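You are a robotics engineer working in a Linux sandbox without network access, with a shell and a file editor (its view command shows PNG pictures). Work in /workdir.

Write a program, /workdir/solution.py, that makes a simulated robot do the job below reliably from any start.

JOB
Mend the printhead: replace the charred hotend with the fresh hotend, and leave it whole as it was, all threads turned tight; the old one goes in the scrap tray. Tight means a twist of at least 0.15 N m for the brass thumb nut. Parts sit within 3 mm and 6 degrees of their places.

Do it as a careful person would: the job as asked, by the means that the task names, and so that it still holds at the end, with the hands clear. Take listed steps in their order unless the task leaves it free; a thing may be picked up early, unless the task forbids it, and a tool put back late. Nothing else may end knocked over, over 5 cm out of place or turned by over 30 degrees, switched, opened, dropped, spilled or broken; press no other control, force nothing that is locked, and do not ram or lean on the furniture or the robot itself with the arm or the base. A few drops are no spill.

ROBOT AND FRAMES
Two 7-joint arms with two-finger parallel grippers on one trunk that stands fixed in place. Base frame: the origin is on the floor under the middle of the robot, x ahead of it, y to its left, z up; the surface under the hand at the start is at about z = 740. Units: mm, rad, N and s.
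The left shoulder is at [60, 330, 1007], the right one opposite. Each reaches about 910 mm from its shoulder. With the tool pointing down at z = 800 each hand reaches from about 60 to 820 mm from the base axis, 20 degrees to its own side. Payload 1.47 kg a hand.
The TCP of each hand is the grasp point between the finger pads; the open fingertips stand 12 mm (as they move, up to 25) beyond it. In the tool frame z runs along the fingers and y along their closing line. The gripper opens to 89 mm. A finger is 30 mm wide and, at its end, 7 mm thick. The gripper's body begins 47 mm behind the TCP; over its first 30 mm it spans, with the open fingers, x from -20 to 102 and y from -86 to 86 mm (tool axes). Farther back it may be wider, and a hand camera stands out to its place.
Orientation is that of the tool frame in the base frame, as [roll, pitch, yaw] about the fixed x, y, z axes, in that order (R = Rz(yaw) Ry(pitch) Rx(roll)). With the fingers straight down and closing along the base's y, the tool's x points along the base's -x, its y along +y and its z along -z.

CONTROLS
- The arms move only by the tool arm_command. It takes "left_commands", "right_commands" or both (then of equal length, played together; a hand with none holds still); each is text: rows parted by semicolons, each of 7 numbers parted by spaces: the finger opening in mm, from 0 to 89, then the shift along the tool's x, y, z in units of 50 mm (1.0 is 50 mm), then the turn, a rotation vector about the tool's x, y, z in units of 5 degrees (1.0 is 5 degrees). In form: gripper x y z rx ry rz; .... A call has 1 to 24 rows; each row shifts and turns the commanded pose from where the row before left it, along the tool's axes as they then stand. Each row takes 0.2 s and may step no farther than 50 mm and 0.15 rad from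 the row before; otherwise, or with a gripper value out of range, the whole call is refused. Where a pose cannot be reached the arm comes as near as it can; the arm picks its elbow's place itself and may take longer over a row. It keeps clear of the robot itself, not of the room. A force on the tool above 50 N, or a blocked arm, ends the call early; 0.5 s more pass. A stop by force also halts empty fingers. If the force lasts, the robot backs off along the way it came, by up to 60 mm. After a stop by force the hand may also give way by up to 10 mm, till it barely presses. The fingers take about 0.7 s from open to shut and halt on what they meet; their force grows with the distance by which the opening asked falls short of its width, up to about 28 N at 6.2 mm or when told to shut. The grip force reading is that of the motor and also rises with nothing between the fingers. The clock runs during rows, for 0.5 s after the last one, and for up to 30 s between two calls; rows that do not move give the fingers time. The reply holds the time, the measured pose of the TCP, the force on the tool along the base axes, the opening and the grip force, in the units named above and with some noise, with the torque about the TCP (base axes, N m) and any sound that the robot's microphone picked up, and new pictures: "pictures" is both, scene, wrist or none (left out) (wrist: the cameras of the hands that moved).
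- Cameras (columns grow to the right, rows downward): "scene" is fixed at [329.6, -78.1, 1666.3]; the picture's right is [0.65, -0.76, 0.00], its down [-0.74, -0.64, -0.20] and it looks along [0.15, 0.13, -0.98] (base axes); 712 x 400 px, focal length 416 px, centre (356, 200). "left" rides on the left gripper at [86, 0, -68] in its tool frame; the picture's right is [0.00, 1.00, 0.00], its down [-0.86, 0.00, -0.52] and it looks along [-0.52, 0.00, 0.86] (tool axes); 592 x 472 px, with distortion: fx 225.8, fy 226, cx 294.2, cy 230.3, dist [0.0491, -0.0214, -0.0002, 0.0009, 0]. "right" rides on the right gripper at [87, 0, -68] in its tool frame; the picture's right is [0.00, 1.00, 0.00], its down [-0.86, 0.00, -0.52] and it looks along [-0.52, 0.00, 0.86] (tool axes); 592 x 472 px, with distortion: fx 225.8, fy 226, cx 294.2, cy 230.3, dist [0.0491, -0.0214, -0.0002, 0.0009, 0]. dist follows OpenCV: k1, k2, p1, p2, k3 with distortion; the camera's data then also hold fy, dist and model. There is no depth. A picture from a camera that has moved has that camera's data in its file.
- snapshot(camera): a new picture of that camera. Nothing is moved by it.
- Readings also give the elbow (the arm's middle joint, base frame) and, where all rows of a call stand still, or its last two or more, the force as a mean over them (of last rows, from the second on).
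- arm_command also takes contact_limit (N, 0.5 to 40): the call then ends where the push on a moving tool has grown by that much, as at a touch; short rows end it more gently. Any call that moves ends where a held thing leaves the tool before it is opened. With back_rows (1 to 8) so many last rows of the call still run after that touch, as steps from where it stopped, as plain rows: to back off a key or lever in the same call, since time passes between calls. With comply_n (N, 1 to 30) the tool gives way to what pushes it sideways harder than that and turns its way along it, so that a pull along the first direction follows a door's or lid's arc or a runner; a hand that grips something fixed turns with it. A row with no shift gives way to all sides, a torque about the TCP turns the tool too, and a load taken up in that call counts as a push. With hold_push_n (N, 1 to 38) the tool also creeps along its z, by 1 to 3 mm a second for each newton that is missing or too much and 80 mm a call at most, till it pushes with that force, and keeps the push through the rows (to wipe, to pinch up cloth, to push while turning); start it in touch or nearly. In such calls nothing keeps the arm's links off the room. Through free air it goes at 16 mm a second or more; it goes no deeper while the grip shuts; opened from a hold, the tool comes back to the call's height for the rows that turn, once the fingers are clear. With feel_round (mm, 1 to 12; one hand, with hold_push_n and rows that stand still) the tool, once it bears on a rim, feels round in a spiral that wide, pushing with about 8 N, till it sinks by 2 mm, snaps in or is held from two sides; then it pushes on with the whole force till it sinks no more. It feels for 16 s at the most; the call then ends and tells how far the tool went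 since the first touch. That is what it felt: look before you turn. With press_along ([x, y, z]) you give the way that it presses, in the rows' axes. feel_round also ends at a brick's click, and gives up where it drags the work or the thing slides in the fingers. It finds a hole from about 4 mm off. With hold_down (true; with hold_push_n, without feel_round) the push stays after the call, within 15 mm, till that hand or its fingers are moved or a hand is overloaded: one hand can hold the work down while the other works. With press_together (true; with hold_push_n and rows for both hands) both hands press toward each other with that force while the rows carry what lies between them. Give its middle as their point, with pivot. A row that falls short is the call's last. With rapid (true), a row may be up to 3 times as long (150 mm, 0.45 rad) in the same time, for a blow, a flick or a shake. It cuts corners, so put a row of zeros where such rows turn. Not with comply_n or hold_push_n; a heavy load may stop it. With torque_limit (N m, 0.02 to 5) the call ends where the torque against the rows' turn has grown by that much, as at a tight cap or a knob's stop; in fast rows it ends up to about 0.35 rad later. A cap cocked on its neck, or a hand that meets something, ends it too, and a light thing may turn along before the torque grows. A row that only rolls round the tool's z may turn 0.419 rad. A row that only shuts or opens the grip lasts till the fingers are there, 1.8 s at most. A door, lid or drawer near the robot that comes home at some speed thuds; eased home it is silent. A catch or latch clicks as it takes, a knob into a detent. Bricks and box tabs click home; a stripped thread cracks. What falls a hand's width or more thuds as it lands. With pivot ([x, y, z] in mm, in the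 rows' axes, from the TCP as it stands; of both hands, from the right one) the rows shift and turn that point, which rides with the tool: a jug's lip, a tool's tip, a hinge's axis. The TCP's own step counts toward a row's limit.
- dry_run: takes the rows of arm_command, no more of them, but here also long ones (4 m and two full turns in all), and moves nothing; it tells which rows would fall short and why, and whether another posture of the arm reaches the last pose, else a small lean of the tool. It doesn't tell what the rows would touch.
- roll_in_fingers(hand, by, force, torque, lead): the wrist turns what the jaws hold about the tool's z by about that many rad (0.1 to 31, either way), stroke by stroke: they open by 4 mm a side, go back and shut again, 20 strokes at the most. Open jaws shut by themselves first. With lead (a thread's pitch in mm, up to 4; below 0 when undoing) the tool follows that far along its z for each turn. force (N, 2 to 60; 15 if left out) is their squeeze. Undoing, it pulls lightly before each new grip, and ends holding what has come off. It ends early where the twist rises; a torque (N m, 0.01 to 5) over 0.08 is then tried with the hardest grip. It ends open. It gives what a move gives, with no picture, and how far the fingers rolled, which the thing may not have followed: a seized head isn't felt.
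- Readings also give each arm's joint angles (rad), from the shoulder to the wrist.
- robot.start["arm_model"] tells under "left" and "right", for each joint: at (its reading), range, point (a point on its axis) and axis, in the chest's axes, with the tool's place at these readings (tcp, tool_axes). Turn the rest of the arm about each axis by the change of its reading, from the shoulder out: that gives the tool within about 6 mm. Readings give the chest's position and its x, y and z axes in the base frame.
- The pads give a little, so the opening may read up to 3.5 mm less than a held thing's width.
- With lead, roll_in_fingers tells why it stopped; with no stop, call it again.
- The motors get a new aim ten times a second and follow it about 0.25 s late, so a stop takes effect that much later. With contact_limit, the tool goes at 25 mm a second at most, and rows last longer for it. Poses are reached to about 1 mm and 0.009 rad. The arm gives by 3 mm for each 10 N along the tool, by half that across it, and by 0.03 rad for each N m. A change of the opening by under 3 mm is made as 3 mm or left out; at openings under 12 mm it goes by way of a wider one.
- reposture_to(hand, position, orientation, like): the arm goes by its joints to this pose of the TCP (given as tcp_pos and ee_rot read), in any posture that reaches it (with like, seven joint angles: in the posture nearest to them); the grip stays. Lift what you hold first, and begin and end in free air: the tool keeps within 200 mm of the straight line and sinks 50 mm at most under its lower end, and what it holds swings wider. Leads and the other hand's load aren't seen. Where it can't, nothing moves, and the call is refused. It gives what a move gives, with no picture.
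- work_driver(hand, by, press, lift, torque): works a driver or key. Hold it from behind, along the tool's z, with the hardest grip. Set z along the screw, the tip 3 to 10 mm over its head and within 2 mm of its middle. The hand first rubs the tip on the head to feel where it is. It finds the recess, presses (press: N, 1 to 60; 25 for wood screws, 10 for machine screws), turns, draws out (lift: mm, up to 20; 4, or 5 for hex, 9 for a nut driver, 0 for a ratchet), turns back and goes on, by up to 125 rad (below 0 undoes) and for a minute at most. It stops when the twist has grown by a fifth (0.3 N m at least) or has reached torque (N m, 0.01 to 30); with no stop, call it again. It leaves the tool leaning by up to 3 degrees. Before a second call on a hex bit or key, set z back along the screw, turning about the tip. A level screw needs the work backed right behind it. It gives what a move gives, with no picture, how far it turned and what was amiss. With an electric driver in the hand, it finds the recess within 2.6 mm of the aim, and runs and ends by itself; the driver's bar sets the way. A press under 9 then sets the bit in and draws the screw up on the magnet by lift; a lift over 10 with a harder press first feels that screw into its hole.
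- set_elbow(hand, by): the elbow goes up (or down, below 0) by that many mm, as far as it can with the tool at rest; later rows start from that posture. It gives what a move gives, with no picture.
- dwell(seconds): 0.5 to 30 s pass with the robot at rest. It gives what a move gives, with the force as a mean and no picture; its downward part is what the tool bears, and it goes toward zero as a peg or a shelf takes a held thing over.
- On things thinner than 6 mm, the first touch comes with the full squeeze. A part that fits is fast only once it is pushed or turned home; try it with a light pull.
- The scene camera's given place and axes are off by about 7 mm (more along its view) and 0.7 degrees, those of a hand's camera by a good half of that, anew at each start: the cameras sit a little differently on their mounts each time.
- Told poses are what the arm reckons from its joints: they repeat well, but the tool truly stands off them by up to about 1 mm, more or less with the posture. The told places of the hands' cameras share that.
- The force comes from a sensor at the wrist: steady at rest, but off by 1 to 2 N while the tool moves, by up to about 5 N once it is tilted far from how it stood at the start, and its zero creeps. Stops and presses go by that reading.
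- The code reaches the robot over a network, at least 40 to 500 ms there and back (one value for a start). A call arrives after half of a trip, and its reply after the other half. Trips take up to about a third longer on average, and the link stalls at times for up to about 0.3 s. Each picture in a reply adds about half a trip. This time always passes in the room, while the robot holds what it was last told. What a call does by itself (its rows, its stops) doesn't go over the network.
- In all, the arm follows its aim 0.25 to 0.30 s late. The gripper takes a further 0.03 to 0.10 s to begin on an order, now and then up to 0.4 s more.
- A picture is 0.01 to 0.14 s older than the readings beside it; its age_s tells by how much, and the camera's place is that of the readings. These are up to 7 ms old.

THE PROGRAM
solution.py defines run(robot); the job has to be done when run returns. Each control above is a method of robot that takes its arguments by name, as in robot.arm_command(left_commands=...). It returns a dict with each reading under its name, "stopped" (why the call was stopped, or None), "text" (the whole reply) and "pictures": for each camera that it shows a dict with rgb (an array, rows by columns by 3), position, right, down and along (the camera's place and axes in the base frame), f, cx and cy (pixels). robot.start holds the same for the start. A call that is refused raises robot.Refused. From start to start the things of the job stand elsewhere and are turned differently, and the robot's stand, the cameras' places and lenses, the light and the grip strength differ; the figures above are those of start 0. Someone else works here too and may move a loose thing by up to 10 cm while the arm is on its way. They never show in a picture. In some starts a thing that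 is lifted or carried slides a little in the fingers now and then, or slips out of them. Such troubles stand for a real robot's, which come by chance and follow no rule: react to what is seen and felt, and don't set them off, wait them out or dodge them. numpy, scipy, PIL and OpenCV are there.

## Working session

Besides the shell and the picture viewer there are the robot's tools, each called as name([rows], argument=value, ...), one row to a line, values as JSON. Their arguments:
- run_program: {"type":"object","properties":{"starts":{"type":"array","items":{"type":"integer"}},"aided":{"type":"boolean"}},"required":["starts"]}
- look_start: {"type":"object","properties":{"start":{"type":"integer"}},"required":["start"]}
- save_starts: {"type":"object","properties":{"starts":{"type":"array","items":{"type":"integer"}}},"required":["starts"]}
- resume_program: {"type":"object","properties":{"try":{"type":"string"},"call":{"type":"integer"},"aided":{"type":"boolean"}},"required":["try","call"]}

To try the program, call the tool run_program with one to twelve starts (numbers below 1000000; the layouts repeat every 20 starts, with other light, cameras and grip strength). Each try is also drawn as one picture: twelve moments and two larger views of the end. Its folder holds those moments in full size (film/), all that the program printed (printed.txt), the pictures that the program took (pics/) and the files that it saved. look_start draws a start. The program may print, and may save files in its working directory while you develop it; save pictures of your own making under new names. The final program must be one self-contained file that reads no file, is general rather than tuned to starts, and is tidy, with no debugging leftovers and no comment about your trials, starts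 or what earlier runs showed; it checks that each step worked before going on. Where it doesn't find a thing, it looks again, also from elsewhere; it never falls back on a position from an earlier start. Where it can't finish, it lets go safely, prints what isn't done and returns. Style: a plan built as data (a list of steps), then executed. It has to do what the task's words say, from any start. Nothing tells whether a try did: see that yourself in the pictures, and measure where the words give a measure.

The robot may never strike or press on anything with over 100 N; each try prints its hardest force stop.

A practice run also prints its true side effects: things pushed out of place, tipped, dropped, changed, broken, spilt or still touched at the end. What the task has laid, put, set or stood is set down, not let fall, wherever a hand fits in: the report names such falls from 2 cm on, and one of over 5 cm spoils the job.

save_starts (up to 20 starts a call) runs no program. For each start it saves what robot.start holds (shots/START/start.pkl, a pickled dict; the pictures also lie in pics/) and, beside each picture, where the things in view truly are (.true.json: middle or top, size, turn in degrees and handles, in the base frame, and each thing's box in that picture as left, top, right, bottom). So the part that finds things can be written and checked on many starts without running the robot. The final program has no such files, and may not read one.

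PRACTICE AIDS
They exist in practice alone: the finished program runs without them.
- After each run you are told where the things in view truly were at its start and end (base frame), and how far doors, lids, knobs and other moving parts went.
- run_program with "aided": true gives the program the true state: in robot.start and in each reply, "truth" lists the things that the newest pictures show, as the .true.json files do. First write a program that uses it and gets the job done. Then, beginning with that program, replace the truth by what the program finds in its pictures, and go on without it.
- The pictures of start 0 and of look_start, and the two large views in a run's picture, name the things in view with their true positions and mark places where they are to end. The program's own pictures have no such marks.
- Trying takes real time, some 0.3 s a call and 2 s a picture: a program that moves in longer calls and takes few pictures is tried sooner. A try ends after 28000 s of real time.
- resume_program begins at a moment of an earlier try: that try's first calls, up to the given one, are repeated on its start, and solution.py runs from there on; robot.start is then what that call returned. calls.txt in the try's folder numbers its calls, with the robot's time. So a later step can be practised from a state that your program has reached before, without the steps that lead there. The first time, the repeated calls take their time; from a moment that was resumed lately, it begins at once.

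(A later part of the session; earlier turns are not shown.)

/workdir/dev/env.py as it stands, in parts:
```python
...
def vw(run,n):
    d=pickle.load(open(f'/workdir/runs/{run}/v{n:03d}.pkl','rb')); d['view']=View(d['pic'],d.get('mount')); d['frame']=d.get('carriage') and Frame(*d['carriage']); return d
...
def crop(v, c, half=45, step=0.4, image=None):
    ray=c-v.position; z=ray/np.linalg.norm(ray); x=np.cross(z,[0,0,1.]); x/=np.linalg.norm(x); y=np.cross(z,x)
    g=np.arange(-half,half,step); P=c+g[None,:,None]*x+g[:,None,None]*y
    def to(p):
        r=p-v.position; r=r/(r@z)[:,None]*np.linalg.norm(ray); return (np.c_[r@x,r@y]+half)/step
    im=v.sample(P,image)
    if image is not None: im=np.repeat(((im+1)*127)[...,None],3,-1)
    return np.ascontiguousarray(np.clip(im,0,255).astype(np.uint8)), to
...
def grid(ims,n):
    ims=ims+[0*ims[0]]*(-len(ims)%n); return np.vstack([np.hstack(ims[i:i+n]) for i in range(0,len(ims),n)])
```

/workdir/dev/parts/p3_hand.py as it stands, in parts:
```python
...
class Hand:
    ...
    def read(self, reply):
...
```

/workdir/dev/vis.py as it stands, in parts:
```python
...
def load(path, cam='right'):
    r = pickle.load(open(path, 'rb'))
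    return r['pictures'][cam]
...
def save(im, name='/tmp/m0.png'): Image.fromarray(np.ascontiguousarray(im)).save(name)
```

```bash
cd /workdir/runs; for s in 4 7; do echo "=== $s"; sed -n '/STEP 10/,/STEP 11/p' 022_start$s/log.txt | awk '/^# (TROUBLE|LOCATED|grip|DROPPED|set down|tray|free|sight)/ || /TOUCH/ || / g0 .* o /&&/ l 1 g0/' | cut -c1-175 | head -60; done
```

```text
=== 4
# tray [  1.06 190.     0.  ] -0.019
# grip [-28.   0.   0.] -180.0 [16.   6.6  0.   1.   0. ] cost -3.0 clear 9.4
179 321.4 l 1 g0 [487.2, 19.8, 794.8] y-179.9 j0.73 F [0.3, -0.3, 0.1] T 0.0 o 15.2
181 323.7 l 1 g0 [465.2, 20.6, 811.6] y179.9 j0.75 F [0.1, 0.1, -0.6] T 0.01 o 15.2
# DROPPED charred hotend [-32.1  166.62  85.94]
# TROUBLE dev drop of the charred hotend
# tray [  2.21 187.     0.  ] -0.063
# sightings [[-6.0, 127.0], [23.0, 3.0], [12.0, -49.0], [26.0, -16.0], [76.0, 4.0]]
# LOCATED char [-13.78 121.74  11.46] az 8 tilt 2 rating 1.753 ('err', [-0.4, -0.3, 1.2], -83.0, 71)
# grip [-28.   0.   0.] -173.0 [16.   6.6  0.   1.   0. ] cost 12.393 clear -20.6
207 363.3 l 7 g27 [498.4, 138.2, 798.8] y-172.5 j0.68 F [0.2, -0.4, 0.5] T 0.0 o 27.0 contact_limit=3.0 TOUCH
# TROUBLE the fingers do not get round the charred hotend
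# tray [  2.21 187.     0.  ] 179.937
# LOCATED char [-13.8  121.71  11.58] az 7 tilt 1 rating 1.777 ('err', [-0.4, -0.3, 1.3], -83.0, 71)
# grip [-37.   0.   0.] 7.0 [16.  6.  3.  0.  0.] cost 14.773 clear -20.0
228 399.6 l 6 g27 [489.3, 137.1, 798.9] y6.9 j-2.09 F [0.4, -0.1, 0.4] T 0.02 o 27.0 contact_limit=3.0 TOUCH
# TROUBLE the fingers do not get round the charred hotend
# tray [  1.21 187.     0.  ] -0.063
# LOCATED nut [-0.05 83.85  7.82] az 6 tilt 8 rating 2.077 ('err', [-0.7, -0.1, 1.6], -5.0, 0)
# grip [2. 0. 0.] 75.0 [25.   5.6  0.   1.   0. ] cost -2.447 clear 3.4
# free place [-40.5  83.7   0. ]
252 436.1 l 1 g0 [540.0, 103.9, 778.1] y75.1 j-0.92 F [0.6, -0.2, 0.1] T 0.0 o 24.3
256 442.9 l 11 g0 [499.3, 104.6, 778.0] y89.9 j-0.65 F [0.3, -0.3, -0.1] T 0.01 o 24.3 contact_limit=3.0 TOUCH
# set down True -0.228
# LOCATED char [-13.69 122.01  11.21] az 7 tilt 2 rating 1.746 ('err', [-0.3, 0.0, 1.0], -83.0, 72)
# grip [0. 0. 0.] -83.0 [70.   5.   4.5  0.   0. ] cost 17.682 clear -19.0
274 471.5 l 6 g81 [525.5, 141.9, 789.4] y-82.6 j2.28 F [0.3, -0.3, 0.0] T 0.01 o 80.9 contact_limit=3.0 TOUCH
# TROUBLE the fingers do not get round the charred hotend
# tray [  1.83 187.04   0.  ] 1.485
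# LOCATED char [-13.67 121.83  11.73] az 7 tilt 2 rating 1.773 ('err', [-0.3, -0.2, 1.5], -83.0, 72)
# grip [-20.   0.   0.] 7.0 [22.   7.   2.8  0.   0. ] cost 18.534 clear -21.0
295 507.6 l 7 g33 [505.6, 139.3, 798.8] y7.1 j-1.96 F [0.0, -0.2, 0.2] T 0.01 o 32.7 contact_limit=3.0 TOUCH
# TROUBLE the fingers do not get round the charred hotend
# tray [  2.2 186.    0. ] 179.937
# LOCATED char [-13.79 121.96  11.08] az 7 tilt 2 rating 1.793 ('err', [-0.4, -0.0, 0.8], -83.0, 72)
# grip [26.  0.  0.] 7.0 [22.   2.   5.3  0.   0. ] cost 9.348 clear 5.0
317 550.7 l 1 g0 [551.3, 145.1, 783.9] y7.3 j-2.44 F [0.9, -0.2, 0.3] T 0.0 o 24.7
# TROUBLE the charred hotend slipped out of the fingers
# tray [-21.86 127.02   0.  ] 179.937
# sightings [[23.0, 2.0], [12.0, -52.0], [53.0, 63.0], [43.0, -40.0], [-63.0, -36.0], [76.0, 1.0], [-62.0, 36.0]]
# LOCATED char [ 54.37 128.16  11.32] az 166 tilt 1 rating 0.9 ('err', [-0.3, -0.8, 1.1], 76.0, 18)
# grip [-37.  -0.   0.] 166.0 [16.  6.  3.  0.  0.] cost 0.703 clear 5.0
344 598.2 l 1 g0 [629.7, 139.2, 780.3] y166.0 j0.19 F [0.0, -0.8, -0.2] T 0.01 o 15.2
348 605.5 l 11 g0 [555.0, 147.1, 780.1] y179.9 j0.44 F [0.2, -0.6, 0.3] T 0.01 o 15.2 contact_limit=3.0 TOUCH
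# set down True -4.248
# tray [-74.86 131.08   0.  ] 179.937
# LOCATED char [-12.   126.51  33.44] az -175 tilt 56 rating 0.0 ('err', [9.3, -1.5, 23.2], 90.0, 18)
# sightings [[30.0, 5.0], [-124.0, 19.0], [-124.0, 58.0], [98.0, 340.0], [128.0, 376.0], [-62.0, 36.0], [19.0, -50.0], [-63.0, -33.0], [42.0, -30.0], [155.0, 26.0]]
# LOCATED char [-135.6    52.65   13.12] az 4 tilt 69 rating 0.0 ('err', [-114.2, -75.5, 2.9], 90.0, 18)
# LOCATED char [-137.46   10.53  -13.44] az -52 tilt 44 rating 0.0 ('err', [-116.0, -117.6, -23.7], 90.0, 18)
# sightings [[-120.0, 30.0], [38.0, -44.0], [-23.0, 128.0], [-52.0, 63.0], [-8.0, -51.0], [-57.0, -44.0], [-9.0, 7.0], [-4.0, -236.0], [62.0, 15.0], [-58.0, 31.0], [-49.0, 47.
# LOCATED char [-11.23 128.18  31.24] az 178 tilt 58 rating 0.0 ('err', [10.1, 0.2, 21.0], 90.0, 18)
# LOCATED char [-58.67  34.04  -4.37] az 75 tilt 70 rating 0.0 ('err', [-37.2, -94.0, -14.6], 90.0, 18)
# sightings [[6.0, -237.0], [-123.0, -18.0], [26.0, -2.0], [-123.0, 44.0], [-63.0, -35.0], [-64.0, 33.0]]
# LOCATED char [-56.55  33.9   -8.08] az 87 tilt 76 rating 0.0 ('err', [-35.1, -94.1, -18.3], 90.0, 18)
# LOCATED char [-137.54    3.5   -13.45] az -50 tilt 41 rating 0.0 ('err', [-116.1, -124.6, -23.7], 90.0, 18)
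# sightings [[-118.0, 6.0], [3.0, -244.0], [-25.0, 148.0], [-11.0, 26.0], [-58.0, -43.0]]
# LOCATED char [-7.05 19.31 28.65] az 105 tilt 64 rating 0.0 ('err', [14.4, -108.7, 18.4], 90.0, 18)
# sightings [[-7.0, 123.0], [20.0, -1.0], [76.0, -3.0], [-63.0, 36.0]]
# sightings [[-27.0, 112.0], [-118.0, -45.0], [-60.0, 33.0], [-8.0, -9.0], [-64.0, -40.0], [-0.0, -51.0], [15.0, -12.0], [63.0, 5.0], [-12.0, -75.0], [-29.0, 5.0], [-128.0, 18
=== 7
# tray [  1.7 189.    0. ] -179.91
# grip [-28.   0.   0.] -180.0 [16.   6.6  0.   1.   0. ] cost -3.0 clear 9.4
197 384.3 l 1 g0 [587.3, -31.6, 794.6] y179.9 j0.43 F [0.0, -0.3, -0.1] T 0.01 o 15.4
199 386.9 l 1 g0 [565.6, -30.3, 811.2] y-180.0 j0.45 F [-0.1, 0.2, -0.7] T 0.01 o 15.4
# DROPPED charred hotend [-33.66 165.4   87.24]
# TROUBLE dev drop of the charred hotend
# tray [  1.74 187.     0.  ] -179.92
# sightings [[-6.0, 124.0], [20.0, 6.0], [12.0, -52.0], [42.0, -38.0], [26.0, -18.0]]
# LOCATED char [ -9.78 122.88  11.95] az -10 tilt 2 rating 1.693 ('err', [-0.4, -1.6, 1.7], 80.0, 118)
# grip [-20.  -0.   0.] 170.0 [22.   2.   5.3  0.   0. ] cost 9.663 clear 5.0
226 441.7 l 1 g0 [609.9, 94.8, 783.7] y170.2 j0.42 F [-0.2, -0.3, 1.1] T 0.01 o 24.3
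230 449.2 l 11 g0 [622.0, 155.7, 784.1] y179.7 j0.46 F [-0.1, -0.4, -0.1] T 0.01 o 24.3 contact_limit=3.0 TOUCH
# set down True -3.648
# tray [ 11.65 248.02   0.  ] -179.92
# LOCATED char [  2.77 184.76  11.62] az 0 tilt 2 rating 1.71 ('err', [0.3, -0.7, 1.4], 90.0, 108)
# grip [-20.  -0.   0.] 0.0 [22.   2.   5.3  0.   0. ] cost 9.369 clear 5.0
251 491.9 l 1 g0 [621.6, 153.6, 783.5] y0.0 j-2.40 F [0.0, 0.1, 0.4] T 0.01 o 25.0
255 501.2 l 11 g0 [670.9, 216.7, 783.8] y-179.8 j0.35 F [-0.6, -0.5, 0.1] T 0.02 o 25.0 contact_limit=3.0 TOUCH
# set down True -3.748
# tray [  3.74 184.01   0.  ] -179.92
# LOCATED char [ 10.77 249.46  11.85] az -180 tilt 2 rating 1.758 ('err', [-0.6, -1.0, 1.6], -89.0, 108)
# grip [ 0. -9.  0.] 91.0 [70.   5.   7.2  0.   0. ] cost 4.58 clear 6.0
276 537.7 l 1 g0 [650.1, 226.6, 772.9] y90.6 j-1.09 F [-0.4, -0.7, -0.3] T 0.01 o 70.1
280 544.9 l 11 g0 [642.9, 161.0, 777.0] y90.1 j-0.99 F [-0.3, -0.6, -0.2] T 0.01 o 70.1 contact_limit=3.0 TOUCH
# set down True 0.052
# TROUBLE the charred hotend does not stay in the tray
# tray [  4.74 183.01   0.  ] -179.92
# LOCATED char [  3.17 183.76  15.52] az -180 tilt 2 rating 1.991 ('err', [-0.3, -1.7, 1.3], -90.0, 108)
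# grip [-28.   0.   0.] 0.0 [16.   6.6  0.   1.   0. ] cost 11.049 clear 3.744
```

```bash
cd /workdir/runs; sed -n '/DROPPED/,$p' 022_start9/log.txt | cut -c1-210 | head -40; grep -B6 DROPPED 022_start9/log.txt | cut -c1-170
```

```text
# DROPPED right thumb nut [ -0.55 -83.71  88.74]
82 157.9 r 1 g32 [489.8, -13.7, 841.9] y-90.3 j-0.95 F [-0.2, -0.6, 0.2] T 0.01 o 32.8
# TROUBLE dev drop of the right thumb nut
83 158.8 r 1 g32 [489.9, -13.6, 846.2] y-90.3 j-0.94 F [0.0, -0.4, -0.1] T 0.0 o 32.8
84 159.7 r 1 g32 [489.9, -13.6, 846.1] y-90.3 j-0.95 F [0.2, -0.1, -0.1] T 0.0 o 32.8
85 163.2 r 10 g32 [401.3, -359.9, 1019.6] y-89.8 j-1.48 F [0.0, -0.2, 0.2] T 0.0 o 32.8
# 86 reposture [0.026, -0.463, -0.096, 2.328, -0.042, 1.276, -1.621]
87 168.7 r 13 g89 [489.8, -13.4, 915.1] y-19.6 j-2.15 F [0.1, 0.5, 0.0] T 0.01 o 88.5
# 88 look r [489.2, -14.3, 915.3] fresh[451,-47,760]y-156t0 clamp[490,70,783]y-90t0 nut[490,97,797]y-90t0 nut[540,-2177,7]y48t0 char[466,70,776]y-90t0 car[490,70,776]y-90t0 tray[490,260,761]y-90t0
# sightings []
89 172.2 r 9 g89 [490.1, -14.5, 915.2] y162.8 j0.89 F [0.1, -0.4, 0.3] T 0.0 o 88.5
# 90 look r [490.1, -14.4, 915.4] fresh[451,-47,760]y-156t0 clamp[490,70,783]y-90t0 nut[490,97,797]y-90t0 nut[540,-2177,7]y48t0 char[466,70,776]y-90t0 car[490,70,776]y-90t0 tray[490,260,761]y-90t0
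# sightings []
91 176.2 r 11 g89 [490.2, 70.8, 915.0] y-17.1 j-2.06 F [0.2, -0.9, -0.1] T 0.01 o 88.5
# 92 look r [489.8, 70.6, 914.7] fresh[451,-47,760]y-156t0 clamp[490,70,783]y-90t0 nut[490,97,797]y-90t0 nut[540,-2177,7]y48t0 char[466,70,776]y-90t0 car[490,70,776]y-90t0 tray[490,260,761]y-90t0
# sightings []
93 179.7 r 9 g89 [490.4, 70.2, 914.4] y162.7 j0.95 F [0.1, -0.6, 0.0] T 0.0 o 88.5
# 94 look r [490.2, 70.0, 914.7] fresh[451,-47,760]y-156t0 clamp[490,70,783]y-90t0 nut[490,97,797]y-90t0 nut[540,-2177,7]y48t0 char[466,70,776]y-90t0 car[490,70,776]y-90t0 tray[490,260,761]y-90t0
# sightings [[-183.0, 398.0], [-192.0, 80.0], [-194.0, 111.0]]
95 183.1 r 7 g89 [274.8, 157.2, 845.6] y162.7 j1.38 F [-0.2, -0.1, -0.2] T 0.0 o 88.5
96 184.6 r 4 g89 [291.5, 174.3, 845.8] y106.9 j2.27 F [0.4, -0.1, 0.7] T 0.01 o 88.5
# 97 look r [291.4, 174.1, 845.6] fresh[451,-47,760]y-156t0 clamp[490,70,783]y-90t0 nut[490,97,797]y-90t0 nut[540,-2177,7]y48t0 char[466,70,776]y-90t0 tray[490,260,761]y-90t0 car[490,70,776]y-90t0
98 187.3 r 5 g89 [273.9, 142.4, 846.1] y-162.8 j0.81 F [-0.1, -0.2, 0.0] T 0.0 o 88.5
# 99 look r [274.1, 142.6, 846.0] fresh[451,-47,760]y-156t0 clamp[490,70,783]y-90t0 nut[490,97,797]y-90t0 nut[540,-2177,7]y48t0 char[466,70,776]y-90t0 car[490,70,776]y-90t0 tray[490,260,761]y-90t0
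100 190.2 r 5 g89 [306.2, 125.0, 846.6] y-73.5 j-0.77 F [-0.5, -0.1, -0.2] T 0.0 o 88.5
# 101 look r [305.8, 125.2, 846.5] fresh[451,-47,760]y-156t0 clamp[490,70,783]y-90t0 nut[490,97,797]y-90t0 nut[540,-2177,7]y48t0 char[466,70,776]y-90t0 car[490,70,776]y-90t0 tray[490,260,761]y-90t0
102 192.9 r 5 g89 [322.2, 157.4, 846.3] y17.2 j-2.28 F [0.0, 0.4, 0.2] T -0.01 o 88.5
# 103 look r [322.2, 157.3, 846.2] fresh[451,-47,760]y-156t0 clamp[490,70,783]y-90t0 nut[490,97,797]y-90t0 nut[540,-2177,7]y48t0 char[466,70,776]y-90t0 car[490,70,776]y-90t0 tray[490,260,761]y-90t0
# LOCATED nut None None rating 0.0 None
104 194.9 r 1 g89 [320.0, 188.7, 846.1] y17.0 j-2.23 F [-0.2, 0.1, 0.6] T 0.0 o 88.5
105 195.8 r 1 g89 [318.6, 191.9, 846.3] y24.3 j-2.35 F [0.1, -0.1, 0.4] T 0.01 o 88.5
# 106 look r [318.6, 191.7, 846.3] fresh[451,-47,760]y-156t0 clamp[490,70,783]y-90t0 nut[490,97,797]y-90t0 nut[540,-2177,7]y48t0 char[466,70,776]y-90t0 tray[490,260,761]y-90t0 car[490,70,776]y-90t0
107 198.7 r 5 g89 [306.9, 158.8, 846.2] y-65.6 j-0.89 F [-0.1, 0.0, 0.0] T 0.0 o 88.5
# 108 look r [306.9, 158.9, 845.9] fresh[451,-47,760]y-156t0 clamp[490,70,783]y-90t0 nut[490,97,797]y-90t0 nut[540,-2177,7]y48t0 char[466,70,776]y-90t0 car[490,70,776]y-90t0 tray[490,260,761]y-90t0
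109 201.5 r 5 g89 [272.6, 171.3, 845.6] y-155.4 j0.67 F [-0.4, 0.2, 0.1] T 0.01 o 88.5
# 110 look r [273.0, 171.0, 845.7] fresh[451,-47,760]y-156t0 clamp[490,70,783]y-90t0 nut[490,97,797]y-90t0 nut[540,-2177,7]y48t0 char[466,70,776]y-90t0 tray[490,260,761]y-90t0 car[490,70,776]y-90t0
111 204.3 r 5 g89 [286.0, 204.7, 845.8] y114.4 j2.13 F [-0.1, 0.1, -0.4] T 0.0 o 88.5
# 112 look r [285.9, 204.3, 845.9] fresh[451,-47,760]y-156t0 clamp[490,70,783]y-90t0 nut[490,97,797]y-90t0 nut[540,-2177,7]y48t0 char[466,70,776]y-90t0 tray[490,260,761]y-90t0 car[490,70,776]y-90t0
# LOCATED nut None None rating 0.0 None
113 210.5 r 21 g89 [489.2, -151.6, 916.1] y-17.6 j-2.44 F [-0.2, -0.1, 0.7] T 0.0 o 88.5
76 147.5 r 1 g0 [490.0, 43.2, 824.9] y49.5 j2.65 F [-0.3, 0.0, -0.2] T -0.03 o 24.5
77 151.0 r 14 g0 [490.3, 42.9, 825.3] y17.0 j-2.60 F [0.1, -0.6, 2.9] T 0.0 o 24.5
78 152.1 r 2 g0 [490.3, 42.5, 827.9] y16.8 j-2.60 F [0.2, 0.0, -0.3] T 0.0 o 24.5
79 153.8 r 5 g0 [490.1, 42.6, 828.0] y-90.1 j-0.87 F [0.2, -0.1, -0.6] T 0.0 o 24.5
80 155.2 r 3 g0 [489.9, 42.7, 838.6] y-89.9 j-0.88 F [-0.1, 0.1, -0.6] T 0.0 o 24.5 contact_limit=8.0
81 157.0 r 5 g0 [489.6, -13.8, 838.8] y-90.3 j-0.95 F [-0.3, -0.5, -0.2] T 0.01 o 32.8 heard: thud, thud
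# DROPPED right thumb nut [ -0.55 -83.71  88.74]
```

```bash
cd /workdir/runs; cat > /tmp/t2.py <<'E'
exec(open('/workdir/dev/env.py').read())
ims=[]
for run,k in (('022_start4',1),('022_start7',2),('022_start15',3)):
    L=[eval(l) for l in open(f'/workdir/runs/{run}/located.txt')]
    e=[x for x in L if 'charred' in x['part']][0]
    for n in e['looks']:
        d=vw(run,n); ims.append(crop(d['view'],np.array(e['pose'][0]),half=70,step=70/150)[0][:300,:300])
save(grid(ims,4))
E
python3 /tmp/t2.py; for s in 10 15; do echo "=== $s"; sed -n '/STEP 10/,/STEP 11/p' 022_start$s/log.txt | awk '/^# (TROUBLE|LOCATED|grip|DROPPED|set down|tray|free)/ || /TOUCH/ || / g0 .* o /&&/ l 1 g0/' | cut -c1-150 | head -40; done
```

```text
=== 10
# tray [  0.86 189.     0.  ] -179.958
# grip [-28.   0.   0.] -180.0 [16.   6.6  0.   1.   0. ] cost -3.0 clear 9.4
166 302.5 l 1 g0 [387.8, 70.1, 795.3] y179.7 j0.71 F [0.0, -0.5, 0.2] T -0.01 o 15.6
168 305.1 l 1 g0 [365.9, 69.9, 812.6] y179.8 j0.72 F [0.0, -0.1, -0.2] T 0.0 o 15.6
# DROPPED charred hotend [-44.29 117.65  86.34]
# TROUBLE dev drop of the charred hotend
# tray [  1.88 189.     0.  ] -179.965
# LOCATED char [-52.76 120.5   11.61] az 8 tilt 2 rating 1.796 ('err', [0.5, -0.1, 1.5], -82.0, 77)
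# grip [-28.  -0.   0.] -172.0 [16.   6.6  0.   1.   0. ] cost 11.171 clear -10.028
194 347.2 l 7 g27 [359.0, 186.8, 788.1] y-171.9 j0.46 F [-0.8, -0.3, 4.1] T 0.0 o 26.9 contact_limit=3.0 TOUCH
# TROUBLE the fingers do not get round the charred hotend
# tray [  1.88 189.     0.  ] -179.965
# LOCATED char [-52.69 120.28  11.31] az 8 tilt 2 rating 1.757 ('err', [0.6, -0.4, 1.2], -82.0, 77)
# grip [-20.  -0.   0.] 8.0 [22.   7.   2.8  0.   0. ] cost 13.511 clear -21.0
215 383.4 l 7 g33 [366.6, 187.3, 798.6] y8.2 j-2.59 F [-0.1, -0.5, 1.0] T 0.01 o 32.9 contact_limit=3.0 TOUCH
# TROUBLE the fingers do not get round the charred hotend
# tray [  1.88 189.     0.  ] -179.965
# LOCATED nut [-0.38 82.91  7.49] az 23 tilt 8 rating 2.082 ('err', [-0.1, 0.2, 1.4], -3.0, 0)
# grip [2. 0. 0.] 0.0 [25.   5.6  0.   1.   0. ] cost -2.929 clear 3.4
# free place [-42.   83.7   0. ]
239 420.8 l 1 g0 [439.0, 153.9, 778.8] y0.1 j-2.49 F [0.0, -0.5, 0.6] T -0.01 o 24.7
243 428.6 l 11 g0 [397.7, 154.3, 779.0] y89.8 j-1.00 F [0.3, -0.3, 1.1] T 0.0 o 24.7 contact_limit=3.0 TOUCH
# set down True 0.072
# LOCATED clamp [-77.06 118.05  -0.84] az 64 tilt 77 rating 0.0 ('err', [30.2, -53.6, -7.0], -91.0, 0)
# LOCATED clamp [-107.14  171.28    7.66] az 89 tilt 0 rating 2.717 ('err', [0.2, -0.3, 1.5], -91.0, 0)
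# grip [0. 0. 0.] 179.0 [69.   2.3  0.   1.   0. ] cost -2.557 clear 4.7
# free place [-99.5  56.5   0. ]
275 482.4 l 1 g0 [332.1, 241.6, 772.6] y178.9 j-0.09 F [0.3, -0.1, 0.6] T -0.01 o 68.9
279 489.8 l 11 g0 [340.3, 127.1, 772.6] y-180.0 j0.29 F [0.4, -0.2, 0.6] T -0.02 o 68.9 contact_limit=3.0 TOUCH
# set down True -0.102
# LOCATED char [-52.67 120.41  11.27] az 8 tilt 2 rating 1.864 ('err', [0.6, -0.2, 1.1], -82.0, 77)
# grip [-37.   0.   0.] 8.0 [16.  6.  3.  0.  0.] cost 0.118 clear 3.152
298 520.5 l 1 g0 [350.2, 185.1, 779.8] y8.2 j-2.62 F [0.2, -0.1, 0.7] T -0.01 o 15.6
302 529.6 l 11 g0 [477.6, 260.8, 783.9] y-180.0 j0.52 F [0.1, 0.2, 1.2] T -0.01 o 15.6 contact_limit=3.0 TOUCH
# set down True 0.052
# tray [  1.88 189.     0.  ] -179.965
# LOCATED char [  0.86 191.4   15.62] az -179 tilt 2 rating 1.883 ('err', [-0.8, -0.3, 1.5], 91.0, 84)
# grip [ 3.  0. -0.] -179.0 [22.  7.  2.  0.  0.] cost 13.492 clear 4.739
=== 15
# tray [  2.45 188.99   0.  ] 179.864
# grip [-28.  -0.   0.] -180.0 [16.   6.6  0.   1.   0. ] cost -2.999 clear 9.4
205 401.7 l 1 g0 [538.2, 70.4, 794.3] y-179.6 j0.43 F [0.5, -0.1, 0.2] T 0.02 o 15.2
207 404.4 l 1 g0 [516.0, 70.5, 812.0] y-179.6 j0.46 F [0.4, -0.3, -0.4] T 0.01 o 15.2
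# DROPPED charred hotend [-43.95 117.55  85.34]
# TROUBLE dev drop of the charred hotend
# tray [  2.41 186.     0.  ] -0.126
# LOCATED char [-57.25 122.81  11.69] az -0 tilt 3 rating 1.442 ('err', [0.6, 0.0, 1.6], -90.0, 14)
# grip [-28.   0.   0.] 180.0 [16.   6.6  0.   1.   0. ] cost 12.278 clear -9.691
233 450.5 l 6 g27 [504.3, 192.7, 788.1] y179.9 j0.47 F [0.0, -0.3, 0.1] T 0.01 o 26.7 contact_limit=3.0 TOUCH
# TROUBLE the fingers do not get round the charred hotend
# tray [  2.41 188.     0.  ] 179.874
# LOCATED char [-57.45 122.88  10.83] az 1 tilt 2 rating 1.449 ('err', [0.4, 0.1, 0.7], -90.0, 14)
# grip [-20.   0.   0.] 0.0 [22.   7.   2.8  0.   0. ] cost 13.671 clear -21.0
254 489.3 l 7 g33 [513.1, 193.1, 798.7] y0.3 j-2.33 F [0.1, 0.0, 0.8] T 0.02 o 32.9 contact_limit=3.0 TOUCH
# TROUBLE the fingers do not get round the charred hotend
# tray [  2.41 187.     0.  ] -0.126
# LOCATED clamp [-99.92  85.63   7.59] az -85 tilt 1 rating 2.598 ('err', [0.0, -0.2, 1.5], -85.0, 0)
# grip [0. 0. 0.] 95.0 [15.   4.5  3.3  0.   0. ] cost 0.573 clear 2.5
# free place [-99.5  -6.5   0. ]
278 532.8 l 1 g0 [490.3, 156.2, 775.6] y95.0 j-0.74 F [0.5, 0.0, 0.3] T 0.01 o 13.6
282 540.0 l 11 g0 [491.1, 63.7, 777.7] y90.1 j-0.62 F [0.6, 0.0, 0.4] T 0.01 o 13.6 contact_limit=3.0 TOUCH
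# set down True 1.998
# LOCATED char [-57.18 123.    11.17] az 0 tilt 3 rating 1.473 ('err', [0.7, 0.2, 1.0], -90.0, 14)
# grip [-37.   0.   0.] -180.0 [16.  6.  3.  0.  0.] cost 0.377 clear 5.0
301 573.0 l 1 g0 [496.1, 193.3, 779.2] y-179.6 j0.56 F [0.2, 0.4, -0.1] T 0.02 o 15.5
305 580.6 l 11 g0 [555.2, 257.1, 783.0] y-180.0 j0.42 F [0.1, 0.2, 0.3] T 0.01 o 15.5 contact_limit=3.0 TOUCH
# set down True -0.248
# tray [  2.42 190.     0.  ] 179.874
# LOCATED char [  1.86 184.93  15.24] az -1 tilt 2 rating 1.523 ('err', [0.6, 0.3, 1.1], -90.0, 5)
# grip [-28.  -0.   0.] 179.0 [16.   6.6  0.   1.   0. ] cost 11.538 clear 3.521
```

View /tmp/m0.png

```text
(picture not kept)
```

```bash
cd /workdir/runs; for f in 01[3-6]_start*/log.txt 02[12]_start*/log.txt; do python3 - $f <<'E'
import sys,re
L=open(sys.argv[1]).read().split('\n')
for i,l in enumerate(L):
    if 'slipped out' in l:
        calls=[x for x in L[:i] if re.match(r'\d+ ',x)]
        # last shut
        j=len(calls)-1
        while j>0 and ' g0 ' in calls[j-1]: j-=1
        def P(x): return [float(v) for v in re.search(r'\[(.*?)\]',x).group(1).split(',')]
        a,b=P(calls[j]),P(calls[-1])
        loc=[x for x in L[i:] if 'LOCATED' in x][:1]
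        print(sys.argv[1][:11], l[14:28], 'calls',len(calls)-1-j,'dt %.1f'%(float(calls[-1].split()[1])-float(calls[j].split()[1])),'move',[round(y-x) for x,y in zip(a,b)], 'thud' in ''.join(calls[-2:]), loc and loc[0][10:62])
E
done
```

```text
013_start3/ charred hotend calls 2 dt 2.8 move [-23, 0, 16] False char [-49.18  -0.45  23.87] az -3 tilt 4 rating 2.01
013_start3/ fresh hotend s calls 2 dt 5.4 move [-16, 52, 56] False fresh [ -11.83 -160.68   16.59] az -8 tilt 12 rating
013_start6/ right thumb nu calls 1 dt 3.5 move [0, 0, 60] False nut [-29.64 -66.88  10.3 ] az 93 tilt 20 rating 1.68
014_start1/ right thumb nu calls 6 dt 9.6 move [-1, -56, 10] False nut [ -2.9  -81.71   6.93] az -17 tilt 6 rating 2.17
014_start11 charred hotend calls 2 dt 2.3 move [-6, 0, 17] False char [-20.86  -2.73  18.7 ] az 147 tilt 23 rating 1.
014_start11 right thumb nu calls 4 dt 8.7 move [1, 56, 64] False nut [ -0.25 -26.7   51.02] az 69 tilt 2 rating 2.152
014_start19 charred hotend calls 3 dt 4.4 move [-22, 0, 36] False char [-48.97   2.58  23.51] az -1 tilt 4 rating 1.99
014_start6/ charred hotend calls 1 dt 1.8 move [0, 0, 17] False char [-25.68   0.03  27.92] az 1 tilt 9 rating 2.056
016_start24 right thumb nu calls 5 dt 8.8 move [-1, -58, 12] False nut [ -1.75 -85.24  13.04] az -106 tilt 116 rating 0
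016_start37 charred hotend calls 4 dt 6.0 move [6, 113, 40] False char [-58.03  83.38  12.75] az -13 tilt 3 rating 1.6
021_start41 charred hotend calls 4 dt 6.1 move [3, 101, 41] False char [-51.27 123.06  10.85] az 4 tilt 2 rating 1.52 
021_start41 fresh hotend s calls 1 dt 1.8 move [0, 0, 26] False fresh [ -46.89 -139.91   10.78] az 74 tilt 2 rating 
021_start41 left thumb nut calls 1 dt 3.0 move [0, 0, 56] False nut [-0.38 83.01  7.27] az -35 tilt 8 rating 2.053 N
021_start59 fresh hotend s calls 4 dt 7.8 move [50, 135, 36] False fresh [-45.11  10.04  23.83] az -109 tilt 1 rating 1
022_start15 fresh hotend s calls 1 dt 1.8 move [0, 1, 25] False fresh [ -30.83 -231.76   11.91] az 115 tilt 2 rating
022_start17 fresh hotend s calls 2 dt 4.8 move [30, 101, 30] False fresh [-54.65  -5.86  23.2 ] az -50 tilt 3 rating 2.
022_start3/ fresh hotend s calls 1 dt 2.1 move [0, 0, 31] False fresh [ -81.74 -167.34   10.74] az -0 tilt 2 rating 
022_start3/ fresh hotend s calls 1 dt 1.8 move [0, 1, 26] False fresh [ -88.13 -164.54   10.91] az 8 tilt 3 rating 1
022_start4/ charred hotend calls 2 dt 4.9 move [-36, 61, 32] False char [ 54.37 128.16  11.32] az 166 tilt 1 rating 0.9
022_start6/ fresh hotend s calls 1 dt 2.0 move [0, -1, 31] False fresh [ -59.6  -175.41   11.21] az -81 tilt 2 rating
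022_start6/ left thumb nut calls 1 dt 2.5 move [0, 0, 41] False nut [-26.78 109.68   6.71] az 99 tilt 179 rating 2.1
```

```bash
cd /workdir/runs; grep -B4 -m1 "TROUBLE a pose" 022_start9/log.txt | cut -c1-330; grep -E "out of reach" 022_start9/log.txt | cut -c1-110; echo; sed -n '/STEP 14/,/STEP 15/p' 022_start10/log.txt | awk '/^# (TROUBLE|LOCATED|grip|DROPPED|set down|tray|free|sight|fit)/' | cut -c1-170 | head -60;  sed -n '/STEP 14/,/STEP 15/p' 022_start10/log.txt | grep -o 'clamp\[[^ ]*' | uniq -c; grep -n "clamp" 022_start10/located.txt | cut -c1-60
```

```text
124 231.3 r 5 g89 [327.8, 295.3, 846.2] y29.0 j-2.20 F [0.8, 0.0, 0.4] T -0.01 o 88.5
# 125 look r [327.5, 295.1, 846.0] fresh[451,-47,760]y-156t0 clamp[490,70,783]y-90t0 nut[490,97,797]y-90t0 nut[540,-2177,7]y48t0 char[466,70,776]y-90t0 tray[490,260,761]y-90t0 car[490,70,776]y-90t0
# LOCATED nut None None rating 0.0 None
126 233.3 r 1 g89 [328.3, 296.9, 845.9] y28.9 j-2.20 F [0.0, 0.1, 0.1] T 0.0 o 88.5 right hand out of reach, approached as far as the arm can: row 1 (row 1: the arm would meet the other arm; short by 13.0 mm and 0.
# TROUBLE a pose is out of the right arm's reach
126 233.3 r 1 g89 [328.3, 296.9, 845.9] y28.9 j-2.20 F [0.0, 0.1, 0.1] T 0.0 o 88.5 right hand out of reach, a
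169 309.1 r 6 g89 [347.8, 258.3, 865.1] y-16.9 j-1.45 F [0.1, 0.3, 0.8] T 0.01 o 88.5 right hand out of reach,
186 340.2 r 6 g89 [305.8, 310.7, 845.1] y19.8 j-2.15 F [-0.5, 0.3, 0.3] T 0.0 o 88.5 right hand out of reach, 
212 391.6 r 5 g89 [275.6, 336.4, 846.1] y-70.5 j-0.74 F [0.0, -0.2, 0.7] T 0.0 o 88.5 right hand out of reach,
221 413.9 r 4 g89 [277.5, 335.2, 846.2] y109.7 j2.32 F [-0.4, -0.1, 0.4] T 0.01 o 88.5 right hand out of reach
243 457.9 r 4 g89 [296.0, 315.6, 846.3] y2.4 j-2.04 F [-0.2, 0.2, 0.3] T 0.02 o 88.5 right hand out of reach, 
256 483.8 r 5 g89 [276.5, 335.2, 846.0] y-70.9 j-0.71 F [0.8, -0.6, 0.8] T 0.01 o 88.5 right hand out of reach

# fit [0.99 0.86 2.7 ]
# LOCATED clamp [-99.46  56.52   7.78] az -90 tilt 0 rating 2.703 ('err', [0.2, -0.0, 1.6], -90.0, 0)
# grip [0. 0. 0.] -180.0 [69.   2.3  0.   1.   0. ] cost -2.477 clear 4.7
# DROPPED clamp [ 0.06 -0.67 85.04]
# TROUBLE dev drop of the clamp
# sightings [[17.0, 5.0], [30.0, 195.0]]
# fit [-0.04  0.56  1.09]
# LOCATED clamp [ 0.45 -0.06 34.93] az -90 tilt 2 rating 1.093 ('err', [-0.2, 0.2, 1.8], -90.0, 0)
# fit [-0.44  0.15 -0.13]
# LOCATED clamp [ 27.68 191.28  11.57] az -132 tilt 97 rating 0.0 ('err', [27.2, 191.5, -21.6], -90.0, 0)
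# sightings [[29.0, 194.0]]
# fit [-0.46  0.18 -0.11]
# LOCATED clamp [ 26.05 192.96  20.29] az 62 tilt 93 rating 0.0 ('err', [25.5, 193.2, -12.9], -90.0, 0)
# sightings [[17.0, 5.0], [30.0, 195.0]]
# fit [-0.17  0.32  0.47]
# LOCATED clamp [ -0.97 -13.03  34.35] az -92 tilt 41 rating 0.471 ('err', [-1.6, -12.8, 1.2], -90.0, 0)
# sightings [[29.0, 194.0]]
# sightings [[17.0, -24.0], [30.0, 192.0]]
# fit [-0.15  0.29  0.43]
# LOCATED clamp [ 1.84 -8.9  36.35] az 85 tilt 46 rating 0.435 ('err', [1.2, -8.7, 3.2], -90.0, 0)
# sightings [[-8.0, -60.0]]
# fit [-0.02  0.52  1.01]
# LOCATED clamp [-0.07 -0.49 35.34] az 90 tilt 10 rating 1.014 ('err', [-0.7, -0.3, 2.2], -90.0, 0)
# sightings [[27.0, 21.0], [27.0, -18.0]]
# sightings []
# sightings [[28.0, 194.0]]
# sightings [[-26.0, -13.0], [26.0, 193.0]]
# fit [-0.12  0.29  0.46]
# LOCATED clamp [ 1.45 12.13 27.17] az 86 tilt 20 rating 0.456 ('err', [0.8, 12.3, -6.0], -90.0, 0)
# sightings [[-16.0, -34.0]]
# fit [-0.18  0.28  0.38]
# LOCATED clamp [  0.61 -11.78  30.86] az -72 tilt 54 rating 0.382 ('err', [-0.1, -11.6, -2.3], -90.0, 0)
# TROUBLE the clamp is not to be seen
# sightings [[17.0, 3.0], [31.0, 195.0]]
# fit [-0.16  0.35  0.55]
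# LOCATED clamp [  1.58 -12.91  35.57] az -93 tilt 34 rating 0.552 ('err', [0.9, -12.5, 2.4], -90.0, 0)
# fit [-0.39  0.14 -0.12]
# LOCATED clamp [ 26.21 192.19  21.49] az 6 tilt 88 rating 0.0 ('err', [25.6, 192.6, -11.6], -90.0, 0)
# sightings [[28.0, 193.0], [-17.0, -18.0]]
# fit [-0.02  0.49  0.95]
# LOCATED clamp [ 0.16 -0.79 35.33] az -90 tilt 10 rating 0.953 ('err', [-0.5, -0.4, 2.2], -90.0, 0)
# fit [-0.47  0.18 -0.11]
# LOCATED clamp [ 25.76 192.46  20.3 ] az 62 tilt 92 rating 0.0 ('err', [25.2, 192.9, -12.8], -90.0, 0)
# sightings [[17.0, 4.0], [30.0, 195.0]]
# fit [-0.13  0.34  0.55]
# LOCATED clamp [  0.84 -12.18  35.62] az 88 tilt 32 rating 0.552 ('err', [0.1, -11.7, 2.5], -90.0, 0)
# sightings [[28.0, 194.0]]
# sightings [[17.0, -26.0], [30.0, 192.0]]
# fit [-0.15  0.29  0.44]
# LOCATED clamp [ 0.94  4.44 33.22] az -82 tilt 45 rating 0.438 ('err', [0.2, 4.9, 0.1], -90.0, 0)
# sightings [[-8.0, -60.0], [28.0, 192.0]]
# fit [-0.11  0.32  0.53]
# LOCATED clamp [-0.08 -3.61 31.87] az -87 tilt 39 rating 0.525 ('err', [-0.8, -3.2, -1.3], -90.0, 0)
# sightings [[27.0, 20.0], [27.0, -18.0]]
# sightings []
# sightings [[29.0, 195.0]]
# sightings [[-26.0, -14.0]]
# fit [0.02 0.5  1.02]
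# LOCATED clamp [-0.07 -0.44 35.53] az -90 tilt 11 rating 1.02 ('err', [-0.8, 0.0, 2.4], -90.0, 0)
# sightings [[-15.0, -33.0]]
      5 clamp[340,127,756]y-90t0
      1 clamp[440,71,817]y-90t0
    113 clamp[440,70,783]y-90t0
      4 clamp[342,156,756]y-90t0
      1 clamp[440,71,816]y-90t0
1:{'looks': [182, 184, 186, 188], 'part': 'charred hotend', 
2:{'looks': [203, 205, 207, 209], 'part': 'charred hotend', 
3:{'looks': [224, 226, 228, 230], 'part': 'left thumb nut', 
4:{'looks': [249, 251, 253, 255], 'part': 'clamp', 'place': 
5:{'looks': [260, 262, 264, 266], 'part': 'clamp', 'place': 
6:{'looks': [285, 287, 289, 291], 'part': 'charred hotend', 
7:{'looks': [310, 312, 314, 316], 'part': 'charred hotend', 
8:{'looks': [325, 327, 329, 331], 'part': 'fresh hotend', 'p
9:{'looks': [351, 353, 355, 357], 'part': 'fresh hotend', 'p
10:{'looks': [388, 390, 392, 394], 'part': 'clamp', 'place':
11:{'looks': [418, 420, 422, 424], 'part': 'clamp', 'place':
12:{'looks': [427, 429, 431, 433], 'part': 'clamp', 'place':
13:{'looks': [438, 440, 442, 444], 'part': 'clamp', 'place':
14:{'looks': [449, 451, 453, 455], 'part': 'clamp', 'place':
15:{'looks': [462, 464, 466, 468], 'part': 'clamp', 'place':
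16:{'looks': [473, 475, 477, 479], 'part': 'clamp', 'place':
17:{'looks': [490, 492, 494, 496], 'part': 'clamp', 'place':
18:{'looks': [500, 502, 504, 506], 'part': 'clamp', 'place':
19:{'looks': [516, 518, 520, 522], 'part': 'clamp', 'place':
20:{'looks': [525, 527, 529, 531], 'part': 'clamp', 'place':
21:{'looks': [536, 538, 540, 542], 'part': 'clamp', 'place':
22:{'looks': [545, 547, 549, 551], 'part': 'clamp', 'place':
23:{'looks': [556, 558, 560, 562], 'part': 'clamp', 'place':
24:{'looks': [569, 571, 573, 575], 'part': 'clamp', 'place':
25:{'looks': [580, 582, 584, 586], 'part': 'clamp', 'place':
26:{'looks': [597, 599, 601, 603], 'part': 'clamp', 'place':
27:{'looks': [614, 616, 618, 620], 'part': 'clamp', 'place':
28:{'looks': [623, 625, 627, 629], 'part': 'clamp', 'place':
29:{'looks': [634, 636, 638, 640], 'part': 'clamp', 'place':
30:{'looks': [643, 645, 647, 649], 'part': 'clamp', 'place':
31:{'looks': [654, 656, 658, 660], 'part': 'clamp', 'place':
32:{'looks': [680, 682, 684, 686], 'part': 'clamp', 'place':
33:{'looks': [714, 716, 718, 720], 'part': 'left thumb nut',
34:{'looks': [741, 743, 745, 747], 'part': 'left thumb nut',
35:{'looks': [835, 837, 839, 841], 'part': 'right thumb nut'
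```

```bash
cd /workdir/runs; cat /tmp/b3.py; for f in 01[2-9]_start*/located.txt 02*_start*/located.txt; do python3 - $f <<'E'
import sys,numpy as np,pickle
run=sys.argv[1].split('/')[0]
for k,l in enumerate(open(sys.argv[1])):
    e=eval(l)
    d=pickle.load(open(f'{run}/v{e["looks"][0]:03d}.pkl','rb'))
    p=np.array(e['place'])-d['carriage'][0]
    if np.hypot(*p[:2])<62 and not (run=='022_start10' and k>13):
        t=e['truth']; print(run,k,e['part'],p[:2].round(),'rating %.2f'%e['rating'], t and ((np.array(t['centre'])-d['carriage'][0]).round(),t['yaw'],t['tilt']))
E
done 2>&1 | head -70
```

```text
exec(open('/workdir/dev/env.py').read())
from multiprocessing import Pool
SH={'nut':nut_shape(),'clamp':clamp_shape(),'fresh':hotend_shape(True),'charred':hotend_shape(False)}
LK={'nut':[('brass',-99,99)],'clamp':[('orange',-99,99)],'fresh':[("blue", -29.0, -13.5),("fins", -11.5, 17.5)],'charred':[("fins", -11.5, 17.5),("burnt", -36.0, -21.0)]}
def kind(n): return [k for k in SH if k in n][0]
jobs=[]
for f in sorted(glob.glob('/workdir/runs/%s_start*/located.txt'%sys.argv[2])):
    for l in open(f):
        e=eval(l)
        if sys.argv[1] in e['part'] and e['truth']: jobs.append((f.split('/')[-2],e))
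AS=sys.argv[3] if len(sys.argv)>3 else None
def job(a):
    run,e=a; ds=[vw(run,n) for n in e['looks']]; views=[d['view'] for d in ds]; car=ds[0]['frame']; k=AS or kind(e['part'])
    tw=dict(dict.fromkeys(('brass','blue','fins'),np.zeros((0,3))),orange=car.place(BLOCK))
    for n,p in e['others']:
        lk={'nut':'brass','clamp':'orange'}.get(kind(n),'fins'); tw[lk]=np.r_[tw[lk],Frame(*p).place(SH[kind(n)].points)]
    tw['burnt']=np.r_[tw['orange'],tw['brass']]
    out=[]
    global note
    note=lambda *a: out.append(a[1])
    pose,r=fit_shape(views,car,SH[k],LK[k],tw,np.array(e['place']))
    if pose is None: return f'{run} none'
    return f"{run} {e['looks'][0]} at {car.local(e['truth']['centre']).round()} true y{e['truth']['yaw']} t{e['truth']['tilt']} | az {np.degrees(pose.yaw):.0f} el {np.degrees(np.arcsin(pose.axes[2,0])):.0f} err {(pose.origin-e['truth']['centre']).round(1)} r {r:.2f} was {e['rating']:.2f} {out[-1]}"
cv2.setNumThreads(1)
with Pool(2) as P: print('\n'.join(P.map(job,jobs)))
012_start2 2 fresh hotend [-24.   1.] rating 2.13 (array([-76.,  -9.,  22.]), -104.0, 126)
012_start2 5 fresh hotend [-23.   0.] rating 2.23 (array([-47.,  -9.,  22.]), -65.0, 130)
012_start2 7 fresh hotend [-23.   0.] rating 1.77 (array([-67.,   4.,  22.]), 114.0, 57)
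012_start2 9 fresh hotend [-20.   1.] rating 2.12 (array([ 4., -9., 37.]), -148.0, 0)
012_start2 11 fresh hotend [-22.   0.] rating 2.22 (array([-22.,   0.,  28.]), -88.0, 10)
012_start2 13 fresh hotend [-20.   0.] rating 2.21 (array([-21.,  -1.,  28.]), -86.0, 21)
012_start3 3 fresh hotend [-22.  -1.] rating 1.89 (array([-52., -11.,  22.]), -140.0, 163)
012_start3 6 fresh hotend [-20.   0.] rating 1.67 (array([-81.,  -8.,  17.]), 180.0, 61)
012_start6 15 fresh hotend [-24.  -0.] rating 1.45 (array([-74.,  13.,  20.]), 72.0, 45)
012_start6 18 fresh hotend [-21.  -0.] rating 2.05 (array([-85.,   7.,  20.]), -90.0, 162)
012_start6 20 fresh hotend [-20.  -0.] rating 2.19 (array([-3., -8., 37.]), 3.0, 90)
012_start6 21 fresh hotend [-2. -8.] rating 2.16 (array([-3., -8., 37.]), 3.0, 90)
012_start6 23 fresh hotend [-22.  -1.] rating 2.18 (array([ 4.,  5., 37.]), -29.0, 49)
012_start6 25 fresh hotend [-21.  -0.] rating 2.22 (array([-8., -7., 36.]), 35.0, 115)
013_start3 0 charred hotend [-39.   1.] rating 2.02 (array([-49.,  -1.,  23.]), -93.0, 2)
014_start11 0 charred hotend [ 3. -0.] rating 1.28 (array([-24.,   0.,  27.]), -90.0, 0)
014_start11 1 charred hotend [-21.  -3.] rating 1.24 (array([-25.,  -1.,  27.]), -90.0, 11)
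014_start11 8 right thumb nut [ 19. -33.] rating 2.15 (array([  0., -26.,  51.]), 76.0, 0)
014_start19 0 charred hotend [-40.   4.] rating 2.00 (array([-49.,   2.,  22.]), -92.0, 18)
014_start6 0 charred hotend [-13.   1.] rating 2.06 (array([-26.,  -1.,  27.]), -92.0, 20)
021_start59 3 fresh hotend [-36.  30.] rating 1.94 None
022_start10 10 clamp [17.  5.] rating 1.09 (array([ 1., -0., 33.]), -90.0, 0)
022_start10 13 clamp [17.  5.] rating 0.47 (array([ 1., -0., 33.]), -90.0, 0)
022_start16 5 clamp [-26.  31.] rating 2.49 (array([-32.,  29.,  30.]), -94.0, 28)
022_start4 15 charred hotend [-11.  26.] rating 0.00 (array([-21., 128.,  10.]), 90.0, 18)
022_start4 18 charred hotend [ 0. 40.] rating 0.00 (array([-21., 128.,  10.]), 90.0, 18)
022_start4 28 charred hotend [18.  2.] rating 0.00 (array([-21., 128.,  10.]), 90.0, 18)
022_start4 31 charred hotend [ 0. 40.] rating 0.00 (array([-21., 128.,  10.]), 90.0, 18)
022_start4 32 charred hotend [-11.  44.] rating 0.00 (array([-21., 128.,  10.]), 90.0, 18)
```

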